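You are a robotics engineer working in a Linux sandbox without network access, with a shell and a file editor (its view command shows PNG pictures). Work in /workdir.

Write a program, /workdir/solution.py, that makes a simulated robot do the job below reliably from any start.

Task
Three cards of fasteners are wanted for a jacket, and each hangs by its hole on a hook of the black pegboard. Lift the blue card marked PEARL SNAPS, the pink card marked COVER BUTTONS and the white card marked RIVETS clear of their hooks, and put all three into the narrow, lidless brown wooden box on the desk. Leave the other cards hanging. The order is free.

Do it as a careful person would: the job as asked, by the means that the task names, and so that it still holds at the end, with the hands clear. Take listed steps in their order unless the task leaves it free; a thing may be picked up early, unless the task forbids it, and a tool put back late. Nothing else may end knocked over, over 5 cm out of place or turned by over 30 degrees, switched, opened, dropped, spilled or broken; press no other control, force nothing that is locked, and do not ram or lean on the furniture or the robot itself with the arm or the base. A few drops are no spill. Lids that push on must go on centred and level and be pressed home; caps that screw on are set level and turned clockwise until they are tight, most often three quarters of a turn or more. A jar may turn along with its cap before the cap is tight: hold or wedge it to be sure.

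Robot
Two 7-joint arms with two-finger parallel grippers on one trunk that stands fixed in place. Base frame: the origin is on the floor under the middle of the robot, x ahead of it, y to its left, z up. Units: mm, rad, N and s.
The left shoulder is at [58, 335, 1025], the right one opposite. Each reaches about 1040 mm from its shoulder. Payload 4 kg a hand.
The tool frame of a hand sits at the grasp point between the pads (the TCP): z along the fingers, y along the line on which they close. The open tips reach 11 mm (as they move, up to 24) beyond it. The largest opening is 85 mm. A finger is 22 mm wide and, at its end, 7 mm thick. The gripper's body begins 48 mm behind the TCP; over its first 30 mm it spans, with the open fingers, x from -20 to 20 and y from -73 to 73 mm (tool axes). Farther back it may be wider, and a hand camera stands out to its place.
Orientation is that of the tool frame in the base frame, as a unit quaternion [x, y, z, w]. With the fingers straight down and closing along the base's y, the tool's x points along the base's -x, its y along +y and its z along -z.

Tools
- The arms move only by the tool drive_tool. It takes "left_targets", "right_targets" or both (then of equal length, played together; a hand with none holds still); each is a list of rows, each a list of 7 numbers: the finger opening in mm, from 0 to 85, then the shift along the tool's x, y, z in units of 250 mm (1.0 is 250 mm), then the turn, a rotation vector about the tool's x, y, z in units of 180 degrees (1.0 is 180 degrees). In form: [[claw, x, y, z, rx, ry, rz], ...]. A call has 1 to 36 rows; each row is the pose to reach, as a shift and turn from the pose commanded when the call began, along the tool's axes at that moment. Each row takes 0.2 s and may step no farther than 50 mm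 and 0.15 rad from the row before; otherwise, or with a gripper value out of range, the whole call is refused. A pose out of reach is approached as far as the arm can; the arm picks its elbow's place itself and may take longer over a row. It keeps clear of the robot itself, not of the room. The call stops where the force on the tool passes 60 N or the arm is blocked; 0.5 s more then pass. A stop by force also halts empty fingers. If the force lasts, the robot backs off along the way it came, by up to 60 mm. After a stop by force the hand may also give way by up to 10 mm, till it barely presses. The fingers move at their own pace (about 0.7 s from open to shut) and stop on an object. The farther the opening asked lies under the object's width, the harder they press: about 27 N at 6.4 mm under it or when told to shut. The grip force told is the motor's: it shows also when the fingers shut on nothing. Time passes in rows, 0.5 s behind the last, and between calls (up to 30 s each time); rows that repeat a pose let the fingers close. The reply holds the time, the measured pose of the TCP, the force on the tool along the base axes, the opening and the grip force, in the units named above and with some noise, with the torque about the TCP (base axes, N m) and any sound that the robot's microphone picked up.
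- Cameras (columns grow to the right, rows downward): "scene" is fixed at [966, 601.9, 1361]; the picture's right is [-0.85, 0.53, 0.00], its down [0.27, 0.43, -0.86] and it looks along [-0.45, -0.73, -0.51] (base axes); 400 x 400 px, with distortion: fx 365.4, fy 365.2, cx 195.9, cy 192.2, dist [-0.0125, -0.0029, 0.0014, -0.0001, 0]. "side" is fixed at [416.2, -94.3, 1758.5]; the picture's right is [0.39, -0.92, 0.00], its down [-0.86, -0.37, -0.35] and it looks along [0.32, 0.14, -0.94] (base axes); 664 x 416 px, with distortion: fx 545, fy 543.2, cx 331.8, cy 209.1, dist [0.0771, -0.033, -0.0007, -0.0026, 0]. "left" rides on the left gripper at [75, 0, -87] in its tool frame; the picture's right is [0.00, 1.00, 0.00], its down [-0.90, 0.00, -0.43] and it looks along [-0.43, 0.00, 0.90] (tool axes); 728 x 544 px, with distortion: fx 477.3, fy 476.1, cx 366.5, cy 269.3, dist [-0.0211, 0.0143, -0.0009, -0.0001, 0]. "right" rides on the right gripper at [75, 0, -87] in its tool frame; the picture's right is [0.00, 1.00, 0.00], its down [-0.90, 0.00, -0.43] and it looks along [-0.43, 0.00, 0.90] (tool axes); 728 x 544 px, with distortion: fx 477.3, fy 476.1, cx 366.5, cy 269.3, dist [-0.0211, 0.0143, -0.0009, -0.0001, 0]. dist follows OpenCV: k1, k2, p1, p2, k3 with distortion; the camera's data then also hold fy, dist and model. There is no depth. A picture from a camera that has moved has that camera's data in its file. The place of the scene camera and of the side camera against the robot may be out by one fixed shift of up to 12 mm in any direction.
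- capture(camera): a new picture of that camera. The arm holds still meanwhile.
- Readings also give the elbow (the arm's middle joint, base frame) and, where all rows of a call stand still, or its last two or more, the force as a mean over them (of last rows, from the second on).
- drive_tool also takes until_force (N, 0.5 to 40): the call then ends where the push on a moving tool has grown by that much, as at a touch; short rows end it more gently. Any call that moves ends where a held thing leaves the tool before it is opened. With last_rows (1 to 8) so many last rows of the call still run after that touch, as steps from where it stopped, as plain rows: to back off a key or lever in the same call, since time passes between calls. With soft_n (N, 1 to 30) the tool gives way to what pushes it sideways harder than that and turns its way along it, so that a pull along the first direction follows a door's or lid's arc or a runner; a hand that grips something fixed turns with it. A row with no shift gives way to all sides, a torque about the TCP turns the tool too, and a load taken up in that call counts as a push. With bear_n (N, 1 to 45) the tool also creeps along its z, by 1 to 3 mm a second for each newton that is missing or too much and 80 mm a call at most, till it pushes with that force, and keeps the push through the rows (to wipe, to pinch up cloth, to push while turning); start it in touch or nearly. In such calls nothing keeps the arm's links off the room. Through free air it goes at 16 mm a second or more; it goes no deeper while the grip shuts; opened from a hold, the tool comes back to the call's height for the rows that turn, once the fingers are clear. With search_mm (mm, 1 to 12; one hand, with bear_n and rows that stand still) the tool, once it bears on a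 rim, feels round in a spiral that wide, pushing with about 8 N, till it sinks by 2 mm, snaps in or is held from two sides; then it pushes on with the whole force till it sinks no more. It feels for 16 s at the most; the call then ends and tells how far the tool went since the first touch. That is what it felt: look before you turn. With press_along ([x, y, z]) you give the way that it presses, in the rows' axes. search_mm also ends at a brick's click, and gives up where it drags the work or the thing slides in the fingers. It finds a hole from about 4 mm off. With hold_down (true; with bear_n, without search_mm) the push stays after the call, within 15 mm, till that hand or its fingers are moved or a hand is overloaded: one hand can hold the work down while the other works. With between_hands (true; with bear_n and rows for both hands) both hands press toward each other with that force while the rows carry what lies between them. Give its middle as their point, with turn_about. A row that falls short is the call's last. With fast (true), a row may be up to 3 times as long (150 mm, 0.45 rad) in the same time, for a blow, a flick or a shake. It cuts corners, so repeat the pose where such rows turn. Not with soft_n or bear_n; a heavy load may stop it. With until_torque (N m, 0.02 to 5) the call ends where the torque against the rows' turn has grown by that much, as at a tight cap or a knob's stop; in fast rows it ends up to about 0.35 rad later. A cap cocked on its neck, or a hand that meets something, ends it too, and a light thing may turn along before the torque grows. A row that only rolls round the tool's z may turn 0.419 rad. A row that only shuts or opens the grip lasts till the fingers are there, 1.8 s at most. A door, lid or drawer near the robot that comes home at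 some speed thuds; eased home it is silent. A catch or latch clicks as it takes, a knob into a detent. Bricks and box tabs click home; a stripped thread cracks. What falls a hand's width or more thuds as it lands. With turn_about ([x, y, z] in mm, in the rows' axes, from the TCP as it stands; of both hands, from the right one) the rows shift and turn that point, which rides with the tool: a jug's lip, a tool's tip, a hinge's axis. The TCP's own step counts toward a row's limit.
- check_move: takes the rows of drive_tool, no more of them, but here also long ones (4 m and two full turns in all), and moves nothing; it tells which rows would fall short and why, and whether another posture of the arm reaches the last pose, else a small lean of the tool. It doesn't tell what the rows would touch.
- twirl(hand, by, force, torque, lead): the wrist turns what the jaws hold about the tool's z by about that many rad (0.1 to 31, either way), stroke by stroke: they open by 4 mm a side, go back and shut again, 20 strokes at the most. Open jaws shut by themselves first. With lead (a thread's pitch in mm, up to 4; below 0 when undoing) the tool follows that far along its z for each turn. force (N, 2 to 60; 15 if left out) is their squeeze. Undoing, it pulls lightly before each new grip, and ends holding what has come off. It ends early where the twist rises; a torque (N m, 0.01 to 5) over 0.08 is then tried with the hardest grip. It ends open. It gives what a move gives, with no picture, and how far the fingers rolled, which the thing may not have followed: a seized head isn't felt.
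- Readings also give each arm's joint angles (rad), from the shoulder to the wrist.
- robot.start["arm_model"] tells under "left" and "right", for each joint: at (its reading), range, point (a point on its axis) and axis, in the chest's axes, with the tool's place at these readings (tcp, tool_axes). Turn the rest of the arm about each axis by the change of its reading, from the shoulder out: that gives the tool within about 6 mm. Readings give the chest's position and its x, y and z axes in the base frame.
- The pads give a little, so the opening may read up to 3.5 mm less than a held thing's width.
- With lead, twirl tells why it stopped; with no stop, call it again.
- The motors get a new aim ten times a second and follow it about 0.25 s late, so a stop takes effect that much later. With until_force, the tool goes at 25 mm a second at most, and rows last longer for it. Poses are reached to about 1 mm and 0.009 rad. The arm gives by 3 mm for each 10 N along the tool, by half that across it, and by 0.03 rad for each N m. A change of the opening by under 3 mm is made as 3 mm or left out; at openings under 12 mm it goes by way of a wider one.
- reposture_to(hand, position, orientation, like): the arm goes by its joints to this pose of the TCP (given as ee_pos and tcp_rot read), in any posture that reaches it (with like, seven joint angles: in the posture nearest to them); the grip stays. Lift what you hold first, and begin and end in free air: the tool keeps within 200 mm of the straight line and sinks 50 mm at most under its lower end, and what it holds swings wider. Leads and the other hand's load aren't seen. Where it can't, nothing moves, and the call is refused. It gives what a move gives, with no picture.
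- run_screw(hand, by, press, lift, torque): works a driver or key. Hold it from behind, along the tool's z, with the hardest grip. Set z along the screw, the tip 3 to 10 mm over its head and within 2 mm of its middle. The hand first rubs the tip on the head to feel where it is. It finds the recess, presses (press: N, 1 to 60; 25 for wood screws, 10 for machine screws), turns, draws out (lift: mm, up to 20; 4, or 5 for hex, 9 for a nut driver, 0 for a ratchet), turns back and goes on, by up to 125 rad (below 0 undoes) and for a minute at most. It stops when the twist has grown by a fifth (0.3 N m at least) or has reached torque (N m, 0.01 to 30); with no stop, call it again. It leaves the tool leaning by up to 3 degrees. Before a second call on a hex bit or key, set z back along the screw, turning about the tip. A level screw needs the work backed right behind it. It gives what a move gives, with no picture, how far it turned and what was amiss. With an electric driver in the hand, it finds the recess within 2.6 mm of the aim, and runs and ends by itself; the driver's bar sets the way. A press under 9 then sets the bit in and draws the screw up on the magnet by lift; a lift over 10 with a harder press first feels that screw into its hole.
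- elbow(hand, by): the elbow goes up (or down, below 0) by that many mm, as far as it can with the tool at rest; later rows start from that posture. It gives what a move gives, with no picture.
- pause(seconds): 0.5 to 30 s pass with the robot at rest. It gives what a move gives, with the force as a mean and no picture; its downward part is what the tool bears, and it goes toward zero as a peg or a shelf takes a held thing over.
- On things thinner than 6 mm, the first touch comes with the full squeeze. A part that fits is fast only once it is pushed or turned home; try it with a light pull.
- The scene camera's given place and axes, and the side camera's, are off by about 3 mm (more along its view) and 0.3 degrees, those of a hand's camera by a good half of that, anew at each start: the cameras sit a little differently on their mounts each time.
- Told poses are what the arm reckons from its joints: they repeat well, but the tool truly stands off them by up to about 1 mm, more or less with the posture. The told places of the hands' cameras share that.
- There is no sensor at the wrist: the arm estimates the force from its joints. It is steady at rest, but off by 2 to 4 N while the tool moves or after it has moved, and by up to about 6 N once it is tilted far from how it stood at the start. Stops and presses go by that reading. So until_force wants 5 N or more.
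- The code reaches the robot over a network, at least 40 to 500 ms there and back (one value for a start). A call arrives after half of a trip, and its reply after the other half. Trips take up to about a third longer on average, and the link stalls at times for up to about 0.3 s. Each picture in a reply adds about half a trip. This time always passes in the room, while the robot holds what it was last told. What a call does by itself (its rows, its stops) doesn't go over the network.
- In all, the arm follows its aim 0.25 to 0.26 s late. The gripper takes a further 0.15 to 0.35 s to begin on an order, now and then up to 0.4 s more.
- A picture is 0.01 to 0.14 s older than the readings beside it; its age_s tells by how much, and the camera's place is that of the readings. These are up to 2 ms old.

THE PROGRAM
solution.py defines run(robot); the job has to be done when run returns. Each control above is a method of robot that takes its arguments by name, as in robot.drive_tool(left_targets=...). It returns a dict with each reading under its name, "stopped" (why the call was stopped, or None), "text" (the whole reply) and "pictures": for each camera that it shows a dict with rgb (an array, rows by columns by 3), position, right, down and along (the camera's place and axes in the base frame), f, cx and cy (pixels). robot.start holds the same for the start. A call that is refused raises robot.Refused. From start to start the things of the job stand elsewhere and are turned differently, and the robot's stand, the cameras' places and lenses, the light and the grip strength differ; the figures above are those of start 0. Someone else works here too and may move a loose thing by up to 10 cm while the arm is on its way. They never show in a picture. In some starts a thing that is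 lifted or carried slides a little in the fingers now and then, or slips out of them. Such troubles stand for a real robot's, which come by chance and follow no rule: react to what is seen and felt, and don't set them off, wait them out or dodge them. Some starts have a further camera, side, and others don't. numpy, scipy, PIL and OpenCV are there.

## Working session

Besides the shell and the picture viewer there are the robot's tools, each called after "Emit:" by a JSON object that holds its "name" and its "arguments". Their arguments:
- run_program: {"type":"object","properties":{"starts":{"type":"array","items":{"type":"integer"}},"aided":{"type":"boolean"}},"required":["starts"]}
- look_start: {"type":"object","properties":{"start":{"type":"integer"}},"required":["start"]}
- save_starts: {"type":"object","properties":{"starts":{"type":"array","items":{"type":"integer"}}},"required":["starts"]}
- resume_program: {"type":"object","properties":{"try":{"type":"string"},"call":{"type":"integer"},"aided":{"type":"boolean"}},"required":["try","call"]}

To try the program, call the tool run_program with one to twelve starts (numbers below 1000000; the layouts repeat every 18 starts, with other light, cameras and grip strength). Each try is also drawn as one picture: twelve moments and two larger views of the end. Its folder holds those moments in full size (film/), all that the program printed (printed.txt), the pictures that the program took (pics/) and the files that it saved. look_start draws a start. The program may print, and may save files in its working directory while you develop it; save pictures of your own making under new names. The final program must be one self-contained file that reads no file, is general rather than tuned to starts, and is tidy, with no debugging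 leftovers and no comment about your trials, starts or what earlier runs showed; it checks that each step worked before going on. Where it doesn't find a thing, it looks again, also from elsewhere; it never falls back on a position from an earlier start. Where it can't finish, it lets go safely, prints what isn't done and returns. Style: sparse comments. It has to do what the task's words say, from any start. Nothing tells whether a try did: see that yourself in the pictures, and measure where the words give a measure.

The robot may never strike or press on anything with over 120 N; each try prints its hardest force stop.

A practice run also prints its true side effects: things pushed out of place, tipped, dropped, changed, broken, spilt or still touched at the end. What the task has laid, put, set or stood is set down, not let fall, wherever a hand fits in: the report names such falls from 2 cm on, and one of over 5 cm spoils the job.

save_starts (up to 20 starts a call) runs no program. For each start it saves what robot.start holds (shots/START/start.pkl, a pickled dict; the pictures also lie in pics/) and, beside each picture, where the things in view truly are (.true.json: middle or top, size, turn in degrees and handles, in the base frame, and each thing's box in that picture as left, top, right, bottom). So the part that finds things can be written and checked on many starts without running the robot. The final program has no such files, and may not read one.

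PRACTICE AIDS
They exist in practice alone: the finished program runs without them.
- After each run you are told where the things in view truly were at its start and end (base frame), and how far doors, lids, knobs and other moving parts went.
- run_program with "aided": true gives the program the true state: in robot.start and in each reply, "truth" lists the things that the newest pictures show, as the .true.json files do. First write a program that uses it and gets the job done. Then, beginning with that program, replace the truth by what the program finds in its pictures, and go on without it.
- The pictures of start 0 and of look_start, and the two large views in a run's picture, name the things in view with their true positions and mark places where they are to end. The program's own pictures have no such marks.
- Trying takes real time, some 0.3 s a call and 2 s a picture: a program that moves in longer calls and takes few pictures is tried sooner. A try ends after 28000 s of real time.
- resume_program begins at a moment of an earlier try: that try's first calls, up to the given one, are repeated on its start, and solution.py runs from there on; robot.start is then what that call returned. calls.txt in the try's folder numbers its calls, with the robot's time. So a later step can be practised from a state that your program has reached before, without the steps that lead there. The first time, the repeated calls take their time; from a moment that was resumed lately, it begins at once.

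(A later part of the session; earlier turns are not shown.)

```bash
cd /workdir && cat src/c_see.py src/d_find.py src/e_box.py src/e_fallen.py
```

```text
# ---------------------------------------------------------------- pictures

class View:
    """A picture with its camera. Colours are in hundreds of levels, and NaN where nothing is seen."""

    def __init__(self, picture, shift=0.0):
        self.rgb = np.asarray(picture["rgb"], np.uint8)
        self.eye = Pose(np.array(picture["position"], float) + shift,
                        np.column_stack([picture["right"], picture["down"], picture["along"]]).astype(float))
        self.focal = np.array([picture["f"], picture.get("fy", picture["f"])], float)
        self.centre = np.array([picture["cx"], picture["cy"]], float)
        self.dist = np.array(picture.get("dist", np.zeros(5)), float)
        self.hidden = np.zeros(self.rgb.shape[:2], np.uint8)
        self.image = cv2.GaussianBlur(self.rgb / np.float32(100), (0, 0), 0.7)

    def hide(self, balls):
        """Masks what these balls cover."""
        local = self.eye.to_local(balls[:, :3])
        seen = (local[:, 2] > balls[:, 3] + 25) & (np.abs(local[:, :2]).max(axis=1) < 1.5 * local[:, 2])
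        for (x, y), r in zip(self.project(balls[seen, :3]), (balls[seen, 3] + 1.5) * self.focal[0] / local[seen, 2]):
            cv2.circle(self.hidden, (int(x), int(y)), int(r) + 2, 1, -1)
        self.image[self.hidden > 0] = np.nan
        return self

    def project(self, points):
        local = self.eye.to_local(points)
        flat = np.clip(local[..., :2] / np.maximum(local[..., 2:], 1), -1.6, 1.6)
        x, y = flat[..., 0], flat[..., 1]
        k1, k2, p1, p2, k3 = self.dist
        r = np.minimum(x * x + y * y, 1.2)
        grow = 1 + r * (k1 + r * (k2 + r * k3))
        bent = [x * grow + 2 * p1 * x * y + p2 * (r + 2 * x * x), y * grow + p1 * (r + 2 * y * y) + 2 * p2 * x * y]
        return np.stack(bent, axis=-1) * self.focal + self.centre

    def ray(self, pixel):
        return unit(self.eye.R @ [*((pixel - self.centre) / self.focal), 1.0])

    def pixel_size(self, point):
        return self.eye.to_local(point)[2] / self.focal[0]

    def sample(self, points):
        grid = self.project(points).reshape(len(points), -1, 2).astype(np.float32)
        return cv2.remap(self.image, grid, None, cv2.INTER_LINEAR, borderValue=(math.nan,) * 3).reshape(points.shape)

    def flatten(self, plane, half, step):
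        """What lies in the x-y plane of a pose; columns run along its x and rows along its y."""
        x, y = np.meshgrid(*(np.arange(-round(h / step), round(h / step) + 1) * step for h in half))
        return self.sample(plane.to_world(np.dstack([x, y, 0 * x])))


def edge(a, b, across, pieces, sign=0):
    """An edge as short pieces: (points, the way across, +1 if that way is darker or 0 if unknown)."""
    points = np.linspace(a, b, 5 * pieces).reshape(pieces, 5, 3)
    return [(piece, np.array(across, float), sign) for piece in points]


def edge_strength(view, edges, places, turns, blur):
    """For each placing of the edges, how sharp a step the picture shows at each piece."""
    points, across, signs = (np.array(part) for part in zip(*edges))
    reach = max(blur, 0.8 * view.pixel_size(places[0] + turns[0] @ points.mean(axis=(0, 1))))
    sides = np.array([points + k * reach * across[:, None] for k in (-1, 1, -2.5, 2.5)])
    world = (sides.reshape(-1, 3) @ turns.transpose(0, 2, 1) + places[:, None]).reshape(-1, *sides.shape)
    colours = view.sample(world)
    step = (colours[:, 0] - colours[:, 1] - 0.3 * (colours[:, 2] - colours[:, 3])).mean(axis=2)
    return np.where(signs, np.maximum(step.mean(axis=2), 0), np.sqrt((step ** 2).mean(axis=2)))


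def fit(views, outline, pose, moves, sizes, knee=0.6):
    """Shifts and turns a pose until its outline lies on the edges in the views.

    outline(eye) lists the edges seen from eye, in the thing's own axes. Each of moves is a shift and a
    turn (base axes) that displaces the outline by about 1 mm; sizes are the search steps, coarse to fine.
    Edges much stronger than knee all count alike.
    """
    span = {1: 12, 2: 8, 3: 3, 4: 2}[len(moves)]
    grid = np.array(sorted(itertools.product(range(-span, span + 1), repeat=len(moves)), key=np.linalg.norm))
    for size in sizes:
        tries = size * grid @ np.array(moves, float)
        places, turns = pose.p + tries[:, :3], Rotation.from_rotvec(tries[:, 3:]).as_matrix() @ pose.R
        score = 0
        for view in views:
            strength = edge_strength(view, outline(pose.to_local(view.eye.p)), places, turns, 0.7 * size)
            strength = np.where(np.isnan(strength), strength[0], strength)[:, ~np.isnan(strength[0])]
            score += (strength / (strength + knee)).sum(axis=1)
        best = int(np.argmax(score))
        pose = Pose(places[best], turns[best])
    return pose


def support(view, outline, pose, least, blur=1.2):
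    """The share of the outline's visible pieces that show a step of at least this strength, and their number."""
    strength = edge_strength(view, outline(pose.to_local(view.eye.p)), pose.p[None], pose.R[None], blur)[0]
    seen = strength[~np.isnan(strength)]
    return (seen > least).sum() / max(1, len(seen)), len(seen)


def likeness(views, plane, half, step, darker=math.inf):
    """How alike two views show the fine pattern of a plane, up to 1; only of its parts darker than that."""
    grains = []
    for view in views:
        grey = view.flatten(plane, half, step).mean(axis=2)
        level = np.log(grey + 0.1)
        grain = cv2.GaussianBlur(level, (5, 5), 1) - cv2.GaussianBlur(level, (13, 13), 3)
        unfit = cv2.dilate((~(grey < darker)).astype(np.uint8), np.ones((13, 13), np.uint8))
        grains.append(np.where(unfit, np.nan, np.clip(grain, -0.06, 0.06)))
    both = ~np.isnan(grains[0] + grains[1])
    return np.corrcoef(grains[0][both], grains[1][both])[0, 1] if both.mean() > 0.05 and both.sum() > 250 else -1.0


def shift(direction):
    return [*direction, 0, 0, 0]


def spin(axis, radius):
    return [0, 0, 0, *(np.asarray(axis) / radius)]


def finger_outline(_eye):
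    """The edges of the wide open fingers that the hand's own camera sees, in the tool frame."""
    edges = []
    for s in (-1, 1):
        edges += edge([11, s * 49.25, -24], [11, s * 49.25, 4], [0, s, 0], 3, 1)
        edges += edge([11, s * 44.15, -24], [11, s * 44.15, 4], [0, -s, 0], 3, 1)
        edges += edge([11, s * 44.6, -26.5], [11, s * 48.8, -26.5], [0, 0, -1], 3, 1)
        edges += edge([9, s * 42.6, -26.5], [-5, s * 42.6, -26.5], [0, 0, -1], 1)
        edges += edge([-11, s * 42.6, -18], [-11, s * 42.6, 4], [-1, 0, 0], 2)
    return edges


def mount_error(picture, tool):
    """How far a hand's camera sits from its told place (tool axes), going by the wide open fingers."""
    view = View(picture)
    view.image = np.log(view.image + 0.12)
    seen = fit([view], finger_outline, tool, [shift(a) for a in tool.R.T], (2, 1, 0.5, 0.25, 0.12))
    return -tool.to_local(seen.p)


# ---------------------------------------------------------------- cards

def card_outline(eye, sign=1):
    edges = []
    for axis, pieces in ((0, 6), (1, 4)):
        for s in (-1, 1):
            across, along = s * np.eye(3)[axis], np.eye(3)[1 - axis] * (CARD[1 - axis] - 3)
            back = (eye @ across > CARD[axis]) == (eye[2] > 0)
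            middle = across * CARD + [0, 0, -CARD[2] if back else CARD[2]]
            edges += edge(middle - along, middle + along, across, pieces, sign)
    return edges


def upright(normal):
    """The axes of a card or board that faces this way: right, up, out."""
    return axes(normal * [1, 1, 0], np.cross(UP, normal))


def fit_hanging(views, pose, sizes=(3, 2, 1, 0.5, 0.25)):
    depth = unit(pose.p - views[0].eye.p)
    across = axes(depth, UP).T[:2]
    moves = [shift(across[0]), shift(across[1]), shift(2.5 * depth), spin(UP, 30)]
    return fit(views, card_outline, pose, moves, sizes)


def card_from_corners(view, corners):
    """The upright card whose corners are seen at these pixels, or None if no card looks like that."""
    middle = corners.mean(axis=0)
    ray = view.ray(middle)
    place = view.eye.p + ray * view.focal[0] * math.sqrt(3 * CARD[0] * CARD[1] / cv2.contourArea(corners))
    model = CARD * [[-1, -1, 0], [-1, 1, 0], [1, 1, 0], [1, -1, 0]]

    def posed(q):
        return Pose(q[:3], turn(UP, q[3]) @ upright(-ray))

    rough = view.project(posed([*place, 0] * np.ones(4)).to_world(model))
    rings = [np.roll(ring, k, axis=0) for ring in (corners, corners[::-1]) for k in range(4)]
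    ring = min(rings, key=lambda r: np.linalg.norm(r - rough))
    best = min((least_squares(lambda q: (view.project(posed(q).to_world(model)) - ring).ravel(), [*place, yaw])
                for yaw in (-30, 30)), key=lambda found: found.cost)
    size = np.linalg.norm(ring[0] - ring[2])
    return posed(best.x) if np.abs(best.fun).max() < 1.5 + 0.015 * size and abs(best.x[3]) < 68 else None


def find_cards(view):
    """The upright cards that stand out from a dark ground in one view."""
    bright = np.where(view.hidden, 0, cv2.GaussianBlur(view.rgb, (0, 0), 0.8).max(axis=2))
    found = []
    for level in (75, 105, 140, 175):
        mask = cv2.morphologyEx((bright > level).astype(np.uint8), cv2.MORPH_OPEN, np.ones((3, 3), np.uint8))
        for contour in cv2.findContours(mask, cv2.RETR_LIST, cv2.CHAIN_APPROX_SIMPLE)[0]:
            hull = cv2.convexHull(contour).astype(np.float32)
            area = cv2.contourArea(hull)
            if area < 500 or len(hull) < 4 or cv2.contourArea(contour) < 0.85 * area:
                continue
            corners = cv2.approxPolyDP(hull, 0.03 * cv2.arcLength(hull, True), True)[:, 0]
            if len(corners) != 4 or any(cv2.pointPolygonTest(hull, view.project(c.p), False) > 0 for c in found):
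                continue
            pose = card_from_corners(view, corners)
            if pose is None or not 120 < np.linalg.norm(pose.p - view.eye.p) < 1200:
                continue
            pose = fit_hanging([view], pose, (2, 1.5, 1, 0.5))
            share, seen = support(view, card_outline, pose, 0.25, 2)
            if share >= 0.8 and seen >= 14:
                found.append(pose)
    return found


def fit_held(view, tool, held):
    """Where a pinched card sits in the tool frame, or None if the view doesn't show it there."""
    def outline(eye):
        return card_outline(eye, 0)

    x, y, z = tool.R.T
    guesses = [Pose(held.p, turn([0, 1, 0], deg) @ held.R) for deg in (0, -20, 20)]
    fits = [fit([view], outline, tool @ guess, [shift(x), shift(z), spin(y, 50)], (4, 3, 2, 1, 0.5), 0.3)
            for guess in guesses]
    (share, seen), pose = max(((support(view, outline, pose, 0.12), pose) for pose in fits), key=lambda f: f[0])
    return tool.inverse() @ pose if share >= 0.75 and seen >= 10 else None


def has_colour(view, card, name):
    face = view.flatten(card, CARD[:2] - 4, 3).reshape(-1, 3)
    face = face[~np.isnan(face[:, 0])]
    if len(face) < 40:
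        return False
    red, green, blue = rgb = np.median(face, axis=0)
    return {"blue": blue > 1.06 * red,
            "pink": red > 1.05 * green and green > 0.5 * red and green - blue < 0.6 * (red - green),
            "white": min(rgb) > 0.68 * max(rgb)}[name]


def lettering(title, width):
    """A picture of the title in bold capitals, this many pixels wide, light on dark."""
    sheet = np.zeros((120, 80 * len(title) + 40), np.uint8)
    x = 20
    for letter in title:
        cv2.putText(sheet, letter, (x, 90), cv2.FONT_HERSHEY_SIMPLEX, 3, 255, 11, cv2.LINE_AA)
        x += 26 if letter == " " else cv2.getTextSize(letter, cv2.FONT_HERSHEY_SIMPLEX, 3, 5)[0][0]
    x, y, w, h = cv2.boundingRect(sheet)
    return cv2.resize(sheet[y:y + h, x:x + w], (width, round(0.95 * h * width / w)), interpolation=cv2.INTER_AREA)


def title_match(view, pose, title):
    """How well the words at the head of a card match the title, up to 1."""
    head = pose @ Pose(np.array([0, 34.5, CARD[2]]), turn([1, 0, 0], 180))
    ink = -view.flatten(head, (36, 11), 1 / 3).mean(axis=2)
    if np.isnan(ink).any():
        return 0.0

    def strokes(image):
        return cv2.GaussianBlur(image - image.mean(axis=1, keepdims=True), (0, 0), 1.5)

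    return max(cv2.matchTemplate(strokes(ink)[:, 3:-3], strokes(lettering(title, width).astype(np.float32)),
                                 cv2.TM_CCOEFF_NORMED).max() for width in range(180, 202, 3))


def title_of(view, card, least):
    """The wanted title that a card bears and whose colour it has, or None."""
    return next((title for title, colour in WANTED.items()
                 if has_colour(view, card, colour) and title_match(view, card, title) > least), None)


def board_behind(views, card, R):
    """The plane behind a card on which the pegboard's holes agree between two views, or None."""
    def agreement(plane):
        return likeness(views, plane, (230, 150), 2, 0.72)

    plane = max((Pose(card.p - R[:, 2] * depth, R) for depth in np.arange(6, HOOK_LENGTH, 2.0)), key=agreement)
    for size in (1.0, 0.5):
        plane = max((Pose(plane.p + plane.R[:, 2] * size * i, turn(UP, 0.4 * size * j) @ plane.R)
                     for i in (-1, 0, 1) for j in (-1, 0, 1)), key=agreement)
    return plane if agreement(plane) > 0.4 else None


# ---------------------------------------------------------------- the box

def box_outline(eye):
    """The near walls' inner edges, which count double, and both edges and the feet of the far walls."""
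    inner, rim, floor = BOX - WALL, BOX[2] - 0.8, WALL - BOX[2] + 2
    edges = []
    for axis, pieces in ((0, 4), (1, 8)):
        for s in (-1, 1):
            across, along = s * np.eye(3)[axis], np.eye(3)[1 - axis] * (inner[1 - axis] - 2)

            def line(out, z, sign=0):
                return edge(across * out + UP * z - along, across * out + UP * z + along, -across, pieces, sign)

            if eye @ across > inner[axis] - 4:
                edges += 2 * line(inner[axis] + 0.5, rim)
                continue
            edges += line(BOX[axis] - 0.5, rim) + line(inner[axis] - 2, rim, 1)
            for piece in line(inner[axis], floor):
                at_rim = piece[0] + (eye - piece[0]) * (rim - floor) / (eye[2] - floor)
                if np.all(np.abs(at_rim[:, :2]) < inner[:2]) and np.all(at_rim @ across > 3 - inner[axis]):
                    edges.append(piece)
    return edges


def fit_box(view, pose):
    along, across, turning = shift(pose.R[:, 0]), shift(pose.R[:, 1]), spin(UP, 70)
    for moves in ([across, turning], [along], [across, turning]):
        pose = fit([view], box_outline, pose, moves, [1.4], 0.1)
    return fit([view], box_outline, pose, [along, across, turning], (1, 0.5), 0.15)


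def box_score(view, pose):
    """How well a view bears out a box here, up to 1: crisp edges, and wood all round the rim."""
    corners = (BOX - [WALL / 2, WALL / 2, 0]) * [[-1, -1, 1], [1, -1, 1], [1, 1, 1], [-1, 1, 1]]
    colours = view.sample(pose.to_world([np.linspace(corners[i - 1], corners[i], 20) for i in range(4)]))
    colours = colours[~np.isnan(colours[..., 0])]
    if len(colours) < 40:
        return 0.0
    crisp = np.mean([support(view, box_outline, pose, least)[0] for least in (0.02, 0.04, 0.08)])
    return crisp * wooden(colours).mean()


def wooden(colours):
    red, green, blue = np.moveaxis(colours, -1, 0)
    return (red > 1.12 * green) & (green > 1.12 * blue) & (red > 0.25)


def box_guesses(view, around, radius, count):
    """The likeliest places of the box with its middle at the height of around, best first."""
    step, found = 3.0, []
    for yaw in range(0, 180, 4):
        plane = Pose(around + UP * BOX[2], turn(UP, yaw))
        image = view.flatten(plane, radius + BOX[:2] + 15, step)
        grey = np.log(image.mean(axis=2) + 0.2)
        wood = np.where(np.isnan(grey), 0.7, wooden(image))
        eye = plane.to_local(view.eye.p)
        place = np.meshgrid(*((np.arange(n) - n // 2) * step for n in grey.shape[::-1]))
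        score, brown = 0, 0
        for axis in (0, 1):
            window = [1, 1]
            window[1 - axis] = round(2 * (BOX[1 - axis] - WALL) / step) | 1

            def at(values, out):
                return np.roll(values, -round(out / step), axis=1 - axis)

            rise = np.nan_to_num(np.clip(at(grey, step) - at(grey, -step), -0.3, 0.3))
            rise, timber = cv2.blur(rise, window), cv2.blur(wood, window)
            for s in (-1, 1):
                near = s * (eye[axis] - place[axis]) > BOX[axis] - WALL
                lip = np.where(near, at(rise, s * (BOX[axis] - WALL)), at(rise, s * BOX[axis]))
                score += np.sqrt(np.abs(lip))
                brown += at(timber, s * (BOX[axis] - WALL / 2)) / 4
        middle = np.nan_to_num(grey, nan=np.nanmedian(grey))
        hollow = cv2.blur(middle, (65, 29)) * 65 * 29 - cv2.blur(middle, (57, 23)) * 57 * 23
        hollow = hollow / (65 * 29 - 57 * 23) - cv2.blur(middle, (49, 17))
        score = (score + 2 * np.minimum(np.abs(hollow), 0.3)) * brown ** 2 * (np.hypot(*place) < radius)
        for _ in range(2):
            _, best, _, (i, j) = cv2.minMaxLoc(score)
            found.append((best, Pose(around + plane.R @ [place[0][j, i], place[1][j, i], 0], plane.R)))
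            cv2.circle(score, (i, j), 8, 0, -1)
    guesses = []
    for _, pose in sorted(found, key=lambda f: -f[0]):
        if len(guesses) < count and all(box_moved(pose, other) > 20 for other in guesses):
            guesses.append(pose)
    return guesses


def box_moved(a, b):
    """How far the ends of the box lie apart between two poses."""
    return np.linalg.norm(a.p - b.p) + BOX[0] * abs(a.R[:, 0] @ b.R[:, 1])


def find_box(view, near, radius):
    """The box's pose within radius of the pose near, and its score."""
    fits = [fit_box(view, guess) for guess in [near] + box_guesses(view, near.p, radius, 4)]
    return max(((pose, box_score(view, pose)) for pose in fits), key=lambda found: found[1])


def box_unmoved(before, now, box):
    """Whether two views from one place show an end of the box just the same."""
    ends = [Pose(box.to_world([s * (BOX[0] - 15), 0, BOX[2]]), box.R) for s in (-1, 1)]
    trace("unmoved?", *[likeness([before, now], end, (36, 60), 1.5) for end in ends])  # DEBUG
    return max(likeness([before, now], end, (36, 60), 1.5) for end in ends) > 0.75


def tint_inside(view, box):
    """The shares of red and of blue, against green, in what lies uppermost in the box."""
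    colours = view.flatten(box.shifted(-5 * UP), (55, 22), 3).reshape(-1, 3)
    return np.nanmedian(colours[:, [0, 2]] / (colours[:, [1]] + 0.01), axis=0)
# ---------------------------------------------------------------- a card that has fallen

class Desk:
    """Views from above, laid flat on the desk: x runs to the right along the pegboard, y towards it."""

    HALF, STEP = np.array([320, 280]), 2

    def __init__(self, views, board, box):
        right, _, out = board.R.T
        middle = box.p + out * (self.HALF[1] - board.to_local(box.p)[2])
        self.top = Pose(middle + UP * (DESK_HEIGHT - middle[2]), axes(UP, right))
        self.views, self.box = views, self.top.inverse() @ box
        self.eyes = [self.top.to_local(view.eye.p) for view in views]
        self.x, self.y = (np.arange(-half, half + 1, self.STEP) for half in self.HALF)
        wood = wooden(self.images()).mean(axis=(0, 1))
        self.edge = self.x[np.argmin(np.gradient(cv2.GaussianBlur(wood, (1, 7), 1.2).ravel()))]

    def images(self):
        return np.array([view.flatten(self.top, self.HALF, self.STEP) for view in self.views])

    def slab(self):
        return block(self.top, [-2000, -2000, -500], [self.edge, 2000, 0])

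    def standing(self, card):
        """A block for what stands on the desk where the bare wood beyond the box ends."""
        box = carried(beads([-75, 0, 0], [75, 0, 0], 58), self.top @ self.box)
        for view in self.views:
            view.hide(card_cover(card)).hide(box)
        strip = self.images()[:, :, (self.edge - 190 < self.x) & (self.x < self.edge - 70)]
        covered = (~np.isnan(strip[..., 0]) & ~wooden(strip)).any(axis=0).mean(axis=1) > 0.2
        end = max(self.y[covered & (self.y < self.box.p[1])], default=self.y[0])
        return block(self.top, [-2000, -2000, 0], [self.edge - 40, end, 140])

    def votes(self, image, colour):
        """1 where the image has this colour, -1 on wood and in the dark, and 0 where it doesn't tell."""
        red, green, blue = np.moveaxis(image, -1, 0)
        card = (blue > 0.75 * green) & (red + blue > 0.8)
        name = np.select([blue > 1.03 * red, red + blue > 2.19 * green], ["blue", "pink"], "white")
        votes = np.select([np.isnan(red) | (self.x > self.edge), card], [0, name == colour], -1)
        return cv2.GaussianBlur(votes.astype(np.float32), (0, 0), 2)

    def in_sight(self, points, eye):
        """Which points the box's walls don't hide from the eye."""
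        points, eye = self.box.to_local(points), self.box.to_local(eye)
        below = np.maximum(BOX[2] - points[..., 2:], 0)
        to_rim = (eye - points)[..., :2] * below / (eye[2] - points[..., 2:])
        beyond = np.array([(np.abs(points[..., :2] + t * to_rim) - BOX[:2]).max(axis=-1) for t in (0, 0.5, 1)])
        return (below[..., 0] == 0) | (beyond > 0).all(axis=0) | (beyond < -WALL).all(axis=0)

    def unrest(self, points):
        """How far a card with these points floats over the desk or the box, or cuts into them."""
        local = self.box.to_local(points)
        beyond = (np.abs(local[..., :2]) - BOX[:2]).max(axis=-1)
        in_wall = np.minimum(WALL / 2 - np.abs(beyond + WALL / 2), BOX[2] - local[..., 2])
        low = (points[..., 2] - WALL * (beyond < 0)).min(axis=1)
        on_rim = points[..., 2].min(axis=1) - 2 * BOX[2]
        return np.minimum(np.abs(low - 3), np.abs(on_rim - 2)) + np.maximum(in_wall, 0).sum(axis=1)

    def find_card(self, colour):
        """The pose in which a card best covers this colour in all views, and how well, up to 1."""
        votes = [self.votes(image, colour) for image in self.images()]
        grid = (np.indices((9, 14, 1)).reshape(3, -1).T - [4, 6.5, 0]) * 2 * CARD / [7, 12, 1]
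        inset = (CARD - np.abs(grid))[:, :2].min(axis=1)
        weights = np.select([inset < 0, inset < 10], [-1, 1], 0.4)

        def scores(places, turns):
            points = grid @ turns.as_matrix().transpose(0, 2, 1) + places[:, None]
            total = 0
            for eye, vote in zip(self.eyes, votes):
                flat = (eye + (points - eye) * eye[2] / (eye[2] - points[..., 2:]))[..., :2]
                shown = cv2.remap(vote, np.float32((flat + self.HALF) / self.STEP), None, cv2.INTER_LINEAR)
                total += np.where(self.in_sight(points, eye), shown * weights, HID * np.abs(weights)).sum(axis=1)
            return total / len(votes) / np.abs(weights).sum() - UNREST * self.unrest(points[:, inset > 0])

        rng, n = np.random.default_rng(0), 6000
        rows, columns = np.nonzero(cv2.erode(votes[0], np.ones((5, 5))) > 0.4)
        if not len(rows):
            return None, 0.0
        spots = np.column_stack([self.x[columns], self.y[rows], 0 * rows])[rng.integers(len(rows), size=n)]
        places = spots + (self.eyes[0] - spots) * rng.uniform(0, 2.2 * BOX[2], (n, 1)) / self.eyes[0][2]
        turns = Rotation.from_euler("ZXZ", rng.random((n, 3)) ** [1, 2, 1] * [360, 80, 180], degrees=True)
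        for size in np.geomspace(14, 0.4, 36):
            parents = np.tile(np.argsort(-scores(places, turns))[:40], 15)
            kicks = rng.normal(0, size, (len(parents), 6)) * np.linspace(0, 1, len(parents))[:, None]
            places, turns = places[parents] + kicks[:, :3], Rotation.from_rotvec(kicks[:, 3:] / 45) * turns[parents]
        return self.top @ Pose(places[0], turns[0].as_matrix()), scores(places[:1], turns[:1])[0]
HID, UNREST = 0.3, 0.004
```

```bash
cd /workdir && cat src/z_debug.py dev/fake2.py dev/fake3.py dev/hack2.py dev/hack2b.py build.py dev/lint.py dev/sum.py dev/lg.sh
```

```text
import time as _time
_T = {}
def trace(*a):
    with np.printoptions(precision=2, suppress=True, linewidth=250):
        print('%4.0f' % _time.process_time(), *[round(float(x), 2) if isinstance(x, (float, np.floating)) else x for x in a], file=open('log.txt', 'a'))
def note_truth(job, reply):
    _T.pop('card', None)
    _T['cards'] = []
    _T['all'] = reply.get('truth', [])
    import json; print(json.dumps({'cam': list(reply['pictures']), 'truth': _T['all']}, default=lambda o: np.asarray(o).tolist()), file=open('truth.jsonl', 'a'))
    for t in reply.get('truth', []):
        if t['name'] == 'carved oak box':
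            b = Pose(np.array(t['centre']) + [0, 0, .5], turn(UP, t['yaw']))
            if 'box' in _T and box_moved(b, _T['box']) > 2: trace('   TRUE BOX MOVED', _T['box'].p, b.p, box_moved(b, _T['box']))
            _T['box'] = b
        if t['name'] == 'notions card':
            _T['cards'].append(np.array(t['centre']))
    trace('pic', list(reply['pictures']), list(reply) if 'k' not in _T else ''); _T['k'] = 1
def box_error(job, p):
    if 'box' not in _T: return ''
    b = _T['box']
    return 'err', np.array([*b.to_local(p.p)[:2], np.degrees(np.arcsin(p.R[:, 0] @ b.R[:, 1] * np.sign(p.R[:, 0] @ b.R[:, 0])))])
def card_error(job, card, plane):
    if not _T['cards']: return ''
    c = min(_T['cards'], key=lambda c: np.linalg.norm(c - card.p))
    return 'err', (card.p - c) @ job.board.R
def held_error(job, held):
    if not _T['cards']: return ''
    c = min(_T['cards'], key=lambda c: np.linalg.norm(c - job.hand.pose.p))
    return 'true', job.hand.pose.to_local(c)
def fallen_error(job, card):
    if card is None or not _T['cards']: return ''
    t = min((t for t in _T['all'] if t['name'] == 'notions card'), key=lambda t: np.linalg.norm(t['centre'] - card.p))
    z = card.to_world(CARD * [[-1, -1, 0], [1, -1, 0], [1, 1, 0], [-1, 1, 0]])[:, 2]
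    return 'err', (card.p - t['centre']) @ job.board.R, round(z.min()), round(z.max()), t['foot_top_z']
# kinematic stand-in with perception stubs, to shake out logic and planning errors offline
import pickle, json, glob, sys, numpy as np, math, time, traceback
from scipy.spatial.transform import Rotation
sys.path.insert(0,'/workdir/dev')
from boxes import truth,origin,B,U,N
S={'__name__':'sol'}; exec(compile(open('/workdir/solution.py').read(),'/workdir/solution.py','exec'),S)
Pose,UP,turn=S['Pose'],S['UP'],S['turn']
np.set_printoptions(precision=1,suppress=True,linewidth=200)
class Fake:
    class Refused(Exception): pass
    def __init__(s,i,box=None):
        s.start=pickle.load(open(f'/workdir/shots/{i}/start.pkl','rb'))
        s.st=dict(s.start); s.arms={k:S['Arm'](s,k) for k in ('left','right')}
        T=truth(i%18); s.board=Pose(origin(T),np.column_stack([U,UP,N]))
        b=[t for t in T if t['name']=='carved oak box'][0]; s.box=Pose(np.array(b['centre'])+[0,0,.5],turn(UP,b['yaw']))
        if box is not None: s.box=Pose(s.board.to_world([box[0],793.5,box[1]]),turn(UP,box[2]))
        s.cards={t:Pose(s.board.to_world([u,z,n]),s.board.R) for t,u,z,n in (('PEARL SNAPS',0,1011,28.5),('COVER BUTTONS',-140,1011,36.3),('RIVETS',-280,1011,44.7),('a',140,1011,45),('b',-420,1011,28),('c',140,852,30))}
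        bl=S['block']; s.things={'sew':[bl(s.board,[-395,760,402],[-245,890,752])],'mach':[bl(s.board,[-800,760,440],[-410,1075,620])],
          'board':[bl(s.board,[-900,0,-100],[900,2000,0])],'tray':[bl(s.board,[-900,1108,0],[240,1285,83])],'nb':[bl(s.cards['a'],-S['CARD'],S['CARD'])]}
        s.least={}; s.pics=0; s.calls=0
    def drive_tool(s,left_targets=None,right_targets=None,**kw):
        k='left' if left_targets else 'right'; rows=np.array(left_targets or right_targets); a=s.arms[k]
        assert len(rows)<=36; s.calls+=1
        prev=base=a.aim
        for r in rows:
            p=base@Pose(r[1:4]*250,Rotation.from_rotvec(r[4:]*math.pi).as_matrix())
            d,an=prev.apart(p); assert d<=50 and an<=.15,(d,an); prev=p
            q,e,w=a.posture(p,.24); q[[4,6]]=(a.joints+S['wrap'](q-a.joints))[[4,6]]; a.joints=q
            balls=np.vstack([S['carried'](S['hand_balls'](r[0]),p),S['beads'](e,w,55,40)]); s.least['elb']=min(s.least.get('elb',999),round(S['clearance'](np.array([[*a.posture(p,.55)[1],70]]),s.things['tray'])))
            for n,b in s.things.items(): s.least[n]=min(s.least.get(n,999),round(S['clearance'](balls,b)))
            s.least['slack']=min(s.least.get('slack',9),round(float(a.slack(q)),2))
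        a.aim=p; s.st['t']+=.2*len(rows)+.7; g=max(3,rows[-1][0])
        s.st.update({k+'_ee_pos':p.p,k+'_tcp_rot':Rotation.from_matrix(p.R).as_quat(),k+'_joint angles':q,k+'_elbow':e,k+'_finger_gap':g,k+'_finger_force':25 if g==3 else 0})
        return dict(s.st)
    def capture(s,camera):
        s.pics+=1; e=s.arms[camera].aim@S['HAND_CAMERA']; pic=dict(s.start['pictures'][camera],position=e.p,right=e.R[:,0],down=e.R[:,1],along=e.R[:,2])
        return dict(s.st,pictures={camera:pic})
def stubs(f):
    S.update(mount_error=lambda *a:np.zeros(3),find_cards=lambda v:list(f.cards.values()),
      title_of=lambda v,c,l:next((t for t,p in f.cards.items() if p is c and len(t)>1),None),
      fit_hanging=lambda v,c,s:c,support=lambda *a:(1,20),board_behind=lambda v,c,R:Pose(c.p-N*f.board.to_local(c.p)[2],f.board.R),
      find_box=lambda *a:(f.box,np.float64(.8)),fit_box=lambda *a:f.box,box_score=lambda *a:.8,fit_held=lambda v,t,h:h)
    def colour(v,b): return np.array([len(f.cards),0.])
    S.update(tint_inside=colour,box_unmoved=lambda *a:True)
    if 'fetch0' not in S: S['fetch0']=S['Job'].fetch
    def fetch(s,title):
        S['fetch0'](s,title); f.cards.pop(title); f.last=S['WANTED'][title]
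    S['Job'].fetch=fetch
def one(i,box=None,quiet=True):
    out=[]
    S['trace']=(lambda *a: out.append(a)) if quiet else print
    S['print']=lambda *a,**k: k or out.append(('PRINT',*a))
    f=Fake(i,box); stubs(f); t=time.time()
    try: S['run'](f)
    except Exception: traceback.print_exc()
    print(i,box or '',round(f.st['t']),'s',f.pics,f.calls,'cpu',round(time.time()-t),f.least,[int(a[1]) for a in out if a[0]=='pinch'],[(*a[1].__dict__.values(),round(a[2])) for a in out if a[0]=='laying'][:1],[str(a[1]) for a in out if a[0]=='PRINT' or 'trouble' in a[0]],flush=True)
if __name__=='__main__':
    for i in map(int,sys.argv[2:]): one(i,None,sys.argv[1]=='q')
# offline: can the planners recover a card from random resting places?
from fake2 import *
import types,collections
block,axes,CARD,BOX=S['block'],S['axes'],S['CARD'],S['BOX']
def case(i,rng,kind):
    out=[]; S['trace']=lambda *a: out.append(a); S['print']=lambda *a,**k: k or out.append(('PRINT',*a))
    f=Fake(i); stubs(f); b=f.board.to_local(f.box.p)
    sew=f.things['sew']
    while True:
        if kind=='flat':
            card=Pose(f.board.to_world([b[0]+rng.normal(0,55),761.5,rng.uniform(50,400)]),turn(UP,rng.uniform(0,360)))
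            if f.board.to_local(card.p)[0]<-195 and S['clearance'](S['card_balls'](card),[block(f.box,-BOX,BOX)]+sew+f.things['board'])>1: break
        elif kind=='rim':
            card=Pose(f.box.to_world([rng.uniform(-75,75),rng.uniform(-25,25),35]),turn(UP,rng.uniform(0,360))); break
        else:
            s=rng.choice([-1,1]); R=f.box.R@turn(UP,90-90*s+rng.normal(0,8))@turn([1,0,0],41)
            card=Pose(f.box.to_world([rng.uniform(-45,45),s*14.5,17.5+rng.uniform(0,3)]),R); break
    st={'card':card,'n':0}
    J=S['Job']
    class J2(J):
        def find_fallen(s,title):
            x,y,_=s.board.to_local(s.box.p)
            ps=[s.overhead(s.board.to_world([x+a,y,o]),340) for a,o in ((0,130),(-130,220),(0,330))]
            st['views']=len([s.look_from(p) for p in ps if s.reaches(p)])
            top=Pose(f.board.to_world([b[0],760,280]),axes(UP,U))
            d=types.SimpleNamespace(top=top,edge=-190-b[0],y=np.arange(-280,281,2))
            d.slab=lambda:block(top,[-2000,-2000,-500],[d.edge,2000,0]); d.standing=lambda c:block(top,[-2000,-2000,0],[d.edge-40,280-402,140])
            return st['card'],d
        def plan_regrip(s,card,blocks):
            r=J.plan_regrip(s,card,blocks)
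            if kind=='flat': st.setdefault('why',[]).append((round(f.board.to_local(card.p)[2]),r is not None))
            if 0:
                balls=S['hand_balls'](20); why=collections.Counter()
                for tool,held in S['regrips'](card):
                    rs=[S['clearance'](S['carried'](balls,tool),[b]) for b in blocks]
                    if min(rs)<3: why['blk%d'%np.argmin(rs)]+=1; continue
                    back=tool.shifted(-45*tool.R[:,2]); path=[back.shifted(UP*max(20,960-back.p[2])),back,tool]
                    sl,ro=np.min(list(s.hand.rehearse(S['steps'](path[0],path,25,.3),blocks)),axis=0)
                    why['slack' if sl<=.08 else 'room' if ro<=3 else 'reach' if not s.reaches(path[0]) else 'lay']+=1
                print('   ',dict(why))
            return r
        def slide(s,path):
            J.slide(s,path); st['n']=len(path)-2; st['card']=st['card'].shifted(path[-1].p-path[1].p)
    job=J2(f); t=time.time()
    move=job.hand.move
    job.hand.move=lambda *p,**k: move(p[0].shifted(8*UP),mm=2) and False if k.get('until_force')==6 else move(*p,**k)
    try:
        job.survey(); job.retrieve('RIVETS'); res='ok' if job.hand.held is not None else 'in'
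        if res=='ok': job.lay()
    except S['Trouble'] as e: res=str(e)[-22:]
    if res!='ok' and 'why' in st: print('    ',' '.join(f'{a}{"+-"[not b]}' for a,b in st['why']))
    g=[a for a in out if a[0]=='regrip'][-1:]; l=[a for a in out if a[0]=='laying']
    c=f.board.to_local(card.p)
    print(i,kind,'box',round(b[0]),round(b[2]),'card',round(c[0]),round(c[2]),res,'v',st.get('views'),'legs',st['n'],g and g[0][1] is not None and np.round(g[0][1][:2]),l and round(l[0][2]),'cpu',round(time.time()-t),{k:f.least[k] for k in ('sew','mach','slack')},flush=True)
rng=np.random.default_rng(int(sys.argv[2]))
for k in range(int(sys.argv[3])): case(int(rng.integers(18)),rng,sys.argv[1])


# dev only: lets cards fall at a random point of the carry
_play0, _fetch0 = Arm.play, Job.fetch
_H = {'left': None, 'job': None, 'seen': set()}
def _fetch(self, title):
    _fetch0(self, title)
    if title in _H['seen']: return
    _H['seen'].add(title)
    if 'rng' not in _H: _H['rng'] = np.random.default_rng(int(abs(self.box.p[0] * 1000)))
    _H['job'], _H['left'] = self, int(_H['rng'].integers(1, 24))
def _play(self, path, gaps, **options):
    job = _H['job']
    if self.held is not None and _H['left'] is not None:
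        for i, pose in enumerate(path):
            if job.board.to_local((pose @ self.held).p)[0] < job.board.to_local(job.box.p)[0] + 45:
                _H['left'] -= 1
            if _H['left'] <= 0 or options:
                _H['left'] = None
                n = min(len(path), i + 3)
                _play0(self, path[:n], gaps[:i] + [12] * (n - i))
                trace('HACK drop at', job.board.to_local((self.aim @ self.held).p), 'box', job.board.to_local(job.box.p))
                _play0(self, [self.aim], [12]); _play0(self, [self.aim], [0])
                return False
    return _play0(self, path, gaps, **options)
Arm.play, Job.fetch = _play, _fetch
def _bring(self, title):
    try:
        self.fetch(title); self.lay()
    except Trouble as e: trace('trouble', e)
    self.hand.held = None; self.hand.fingers(85)
    spot = self.board.to_local(self.box.p)
    for s in (self.box.p, self.board.to_world([spot[0] + 20, spot[1] - 30, 270])):
        try: self.look_down(s, 420)
        except Trouble as e: trace('trouble', e)
    for t in _T['all']:
        if t['name'] == 'notions card' and t['centre'][2] < 845 or 'oak' in t['name']: trace('TRUE', title, self.board.to_local(t['centre']), t)
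Job.bring = _bring
import sys,glob
parts=[open(f).read().strip('\n') for f in sorted(glob.glob('/workdir/src/[a-g]_*.py'))]
s='\n\n\n'.join(parts)+'\n'
if 'final' in sys.argv: s=''.join(l for l in s.splitlines(True) if '# DEBUG' not in l)
else: s+=open('/workdir/src/z_debug.py').read()
open('/workdir/solution.py','w').write(s)
import ast,re,collections
s=open('/workdir/solution.py').read(); t=ast.parse(s)
words=collections.Counter(re.findall(r'[A-Za-z_]\w*',s))
for n in ast.walk(t):
    if isinstance(n,(ast.FunctionDef,ast.ClassDef)) and words[n.name]<2 and not n.name.startswith('__') and n.name!='run': print('unused def',n.name)
    if isinstance(n,(ast.Import,ast.ImportFrom)):
        for a in n.names:
            if words[a.asname or a.name]<2: print('unused import',a.name)
    if isinstance(n,ast.FunctionDef):
        st={x.id for x in ast.walk(n) if isinstance(x,ast.Name) and isinstance(x.ctx,ast.Store)}|{a.arg for a in n.args.args}
        ld={x.id for x in ast.walk(n) if isinstance(x,ast.Name) and isinstance(x.ctx,ast.Load)}
        for v in st-ld-{'_','self'}: print('unused var',n.name,v)
for n in t.body:
    if isinstance(n,ast.Assign):
        for x in ast.walk(n.targets[0]):
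            if isinstance(x,ast.Name) and words[x.id]<2: print('unused const',x.id)
for a in set(re.findall(r'self\.(\w+)',s)):
    if len(re.findall(r'\.'+a+r'\b',s))<2 and words[a]<2: print('attr once',a)
for i,l in enumerate(s.splitlines(),1):
    if len(l)>120: print('long',i,len(l))
print(len(s.splitlines()),'lines', 'trace' in s, 'truth' in s)
import sys,re,glob,numpy as np
for d in sorted(glob.glob(f'/workdir/runs/{sys.argv[1]}*')):
    L=open(d+'/log.txt').read().splitlines(); o={}
    num=lambda s:[float(x) for x in re.findall(r'-?\d+\.?\d*(?:e-?\d+)?',s)]
    def col(key): return [num(l.split(key,1)[1]) for l in L if re.match(r' *\d+ '+re.escape(key),l)]
    box=col('box True'); card=col('card'); held=col('held [' ); un=col('unmoved?'); pin=col('pinch'); ins=col('inside')
    mv=[l for l in L if re.match(r' *\d+ right \d',l)]
    F=[np.linalg.norm(num(re.findall(r'\[([^\]]*)\]',l)[2])) for l in mv]
    off=[float(re.search(r'off (\S+)',l)[1]) for l in mv]
    stops=[l.rsplit(']',1)[1].split(None,2)[2][:25] for l in mv if len(l.rsplit(']',1)[1].split())>2]
    s=f"{d.split('/')[-1]} guess {col('box guess')[0][-1]} box {[b[3] for b in box]}"
    if box and len(box[0])>4: s+=f" boxerr {np.abs([b[4:7] for b in box]).max(0)}"
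    s+=f" n0 {[c[8] if len(c)>=12 else None for c in card]} th {[int(p[0]) for p in pin]} faces {len(col('face'))} noheld {sum('held None' in l for l in L)} heldrot {max([abs(h[5]) for h in held] or [0])} unm {min([max(u) for u in un] or [9])} tint {[round(float(np.hypot(i[0]-i[2],i[1]-i[3])),2) for i in ins]} F {max(F):.0f} off {max(off)} {stops} {[l.split(None,1)[1][:70] for l in L if 'trouble' in l or 'MOVED' in l]}"
    print(s)
#!/bin/bash
grep -v -E '^ *[0-9]+ (right|left|pic) ' runs/$1/log.txt | sed -e "s/array//g; s/  */ /g" | cut -c1-${2:-150}
```

```bash
cd /workdir && python3 build.py && nproc && cd dev && (timeout 550 python3 fake3.py flat 1 8 > f1.txt 2>&1 & timeout 550 python3 fake3.py flat 2 8 > f2.txt 2>&1 & timeout 550 python3 fake3.py flat 3 8 > f3.txt 2>&1 & wait); cut -c1-220 f1.txt f2.txt f3.txt
```

```text
2
8 flat box -264 276 card -219 100 ok v 3 legs 0 [41. 51.] 32 cpu 7 {'sew': 112, 'mach': 91, 'slack': 0.09}
9 flat box -271 284 card -260 124 ok v 3 legs 1 [ 38. -65.] 56 cpu 13 {'sew': 29, 'mach': 104, 'slack': 0.27}
5 flat box -264 217 card -206 87 ok v 3 legs 1 [40. 70.] 62 cpu 38 {'sew': 52, 'mach': 60, 'slack': 0.09}
     269- 260- 280- 240- 300- 220- 320+ 200- 340+ 180- 360+ 160- 380+ 140- 400+ 120- 420+ 440+ 460+ 480+ 500+ 520+ 540+ 560+ 100-
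1 flat box -267 166 card -384 269 lid to the desk's edge v 3 legs 0 False [] cpu 100 {'sew': 130, 'mach': 91, 'slack': 0.23}
10 flat box -269 91 card -302 275 ok v 3 legs 1 [38. 58.] 80 cpu 12 {'sew': 27, 'mach': 87, 'slack': 0.22}
     100- 560+ 540+ 520+ 500+ 480+ 460+ 440+ 420+ 400+ 380+ 360- 340- 320- 300- 280- 260- 240- 220- 200- 180- 160- 140- 120- 100-
9 flat box -271 284 card -268 100 lid to the desk's edge v 3 legs 0 False [] cpu 129 {'sew': 126, 'mach': 104, 'slack': 0.27}
17 flat box -286 151 card -252 333 ok v 3 legs 1 [ 28. -67.] 127 cpu 12 {'sew': 14, 'mach': 51, 'slack': 0.22}
4 flat box -314 187 card -259 314 ok v 3 legs 1 [ 38. -32.] 37 cpu 13 {'sew': 18, 'mach': 72, 'slack': 0.1}
15 flat box -298 180 card -280 321 ok v 3 legs 1 [ 34. -63.] 60 cpu 13 {'sew': 17, 'mach': 91, 'slack': 0.23}
     87-
4 flat box -314 187 card -409 87 lid to the desk's edge v 3 legs 0 False [] cpu 5 {'sew': 120, 'mach': 91, 'slack': 0.24}
     110- 120- 140- 160- 180- 200- 220- 240- 260- 280- 300- 320- 340- 360- 380- 400- 420- 440+ 460+ 480+ 500+ 520+ 540+ 560+ 100-
8 flat box -264 276 card -307 110 lid to the desk's edge v 3 legs 0 False [] cpu 146 {'sew': 130, 'mach': 91, 'slack': 0.25}
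15 flat box -298 180 card -219 65 ok v 3 legs 0 [ 38. -58.] 53 cpu 6 {'sew': 68, 'mach': 91, 'slack': 0.18}
     80-
11 flat box -270 204 card -347 80 lid to the desk's edge v 3 legs 0 False [] cpu 5 {'sew': 129, 'mach': 91, 'slack': 0.26}
     269- 260+ 260+
10 flat box -269 91 card -296 269 n't reach into the box v 3 legs 1 [22. 76.] [] cpu 14 {'sew': 32, 'mach': 87, 'slack': 0.22}
     276- 280+ 260+ 300+ 240+ 320+ 220+ 340+ 200+ 180- 160- 140- 120- 360+ 380+ 400+ 420+ 440+ 460+ 480+ 500+ 520+ 540+ 560+ 100-
5 flat box -264 217 card -389 276 lid to the desk's edge v 3 legs 0 False [] cpu 21 {'sew': 135, 'mach': 60, 'slack': 0.2}
     266- 260+ 280+ 240+ 300+ 220+ 320+ 200+ 340+ 180+ 360+ 160+ 380+ 140+ 400+ 120+ 420+ 440+ 460+ 480+ 500+ 520+ 540+ 560+ 100+
16 flat box -283 190 card -354 266 lid to the desk's edge v 3 legs 0 False [] cpu 118 {'sew': 128, 'mach': 91, 'slack': 0.27}
     303- 300- 320- 280- 340- 260- 360- 240- 380+ 220- 400+ 200- 420+ 180- 440+ 160- 460+ 140- 480+ 120- 500+ 520+ 540+ 560+ 100-
14 flat box -269 237 card -425 303 lid to the desk's edge v 3 legs 0 False [] cpu 139 {'sew': 126, 'mach': 104, 'slack': 0.24}
     119- 120- 140- 160- 180- 200- 220- 240- 260+ 280+ 300+ 320+ 340+ 360+ 380+ 400+ 420+ 440+ 460+ 480+ 500+ 520+ 540+ 560+ 100-
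1 flat box -267 166 card -404 119 lid to the desk's edge v 3 legs 0 False [] cpu 51 {'sew': 130, 'mach': 91, 'slack': 0.23}
     325- 440+ 460+ 480+ 500+ 520+ 540+ 560+ 320- 340- 300- 360- 280- 380- 260- 400- 240- 420+ 220- 200- 180- 160- 140- 120- 100-
0 flat box -326 271 card -445 325 lid to the desk's edge v 3 legs 0 False [] cpu 164 {'sew': 118, 'mach': 91, 'slack': 0.16}
13 flat box -311 281 card -292 125 ok v 3 legs 1 [ 38. -58.] 39 cpu 7 {'sew': 110, 'mach': 99, 'slack': 0.26}
8 flat box -264 276 card -224 87 ok v 3 legs 0 [41. 51.] 32 cpu 3 {'sew': 112, 'mach': 91, 'slack': 0.14}
2 flat box -282 151 card -293 297 ok v 3 legs 1 [38. 38.] 54 cpu 7 {'sew': 38, 'mach': 104, 'slack': 0.16}
     67- 560+ 540+ 520+ 500+ 480+ 460+ 440+ 420+ 400+ 380+ 360+ 340+ 320+ 300+ 280+ 260+ 240+ 220+ 200+ 180+ 160+ 140+ 120+ 100+ 80+
1 flat box -267 166 card -390 67 lid to the desk's edge v 3 legs 0 False [] cpu 14 {'sew': 130, 'mach': 91, 'slack': 0.23}
3 flat box -274 243 card -309 92 ok v 3 legs 2 [41. 31.] 37 cpu 27 {'sew': 54, 'mach': 104, 'slack': 0.15}
```

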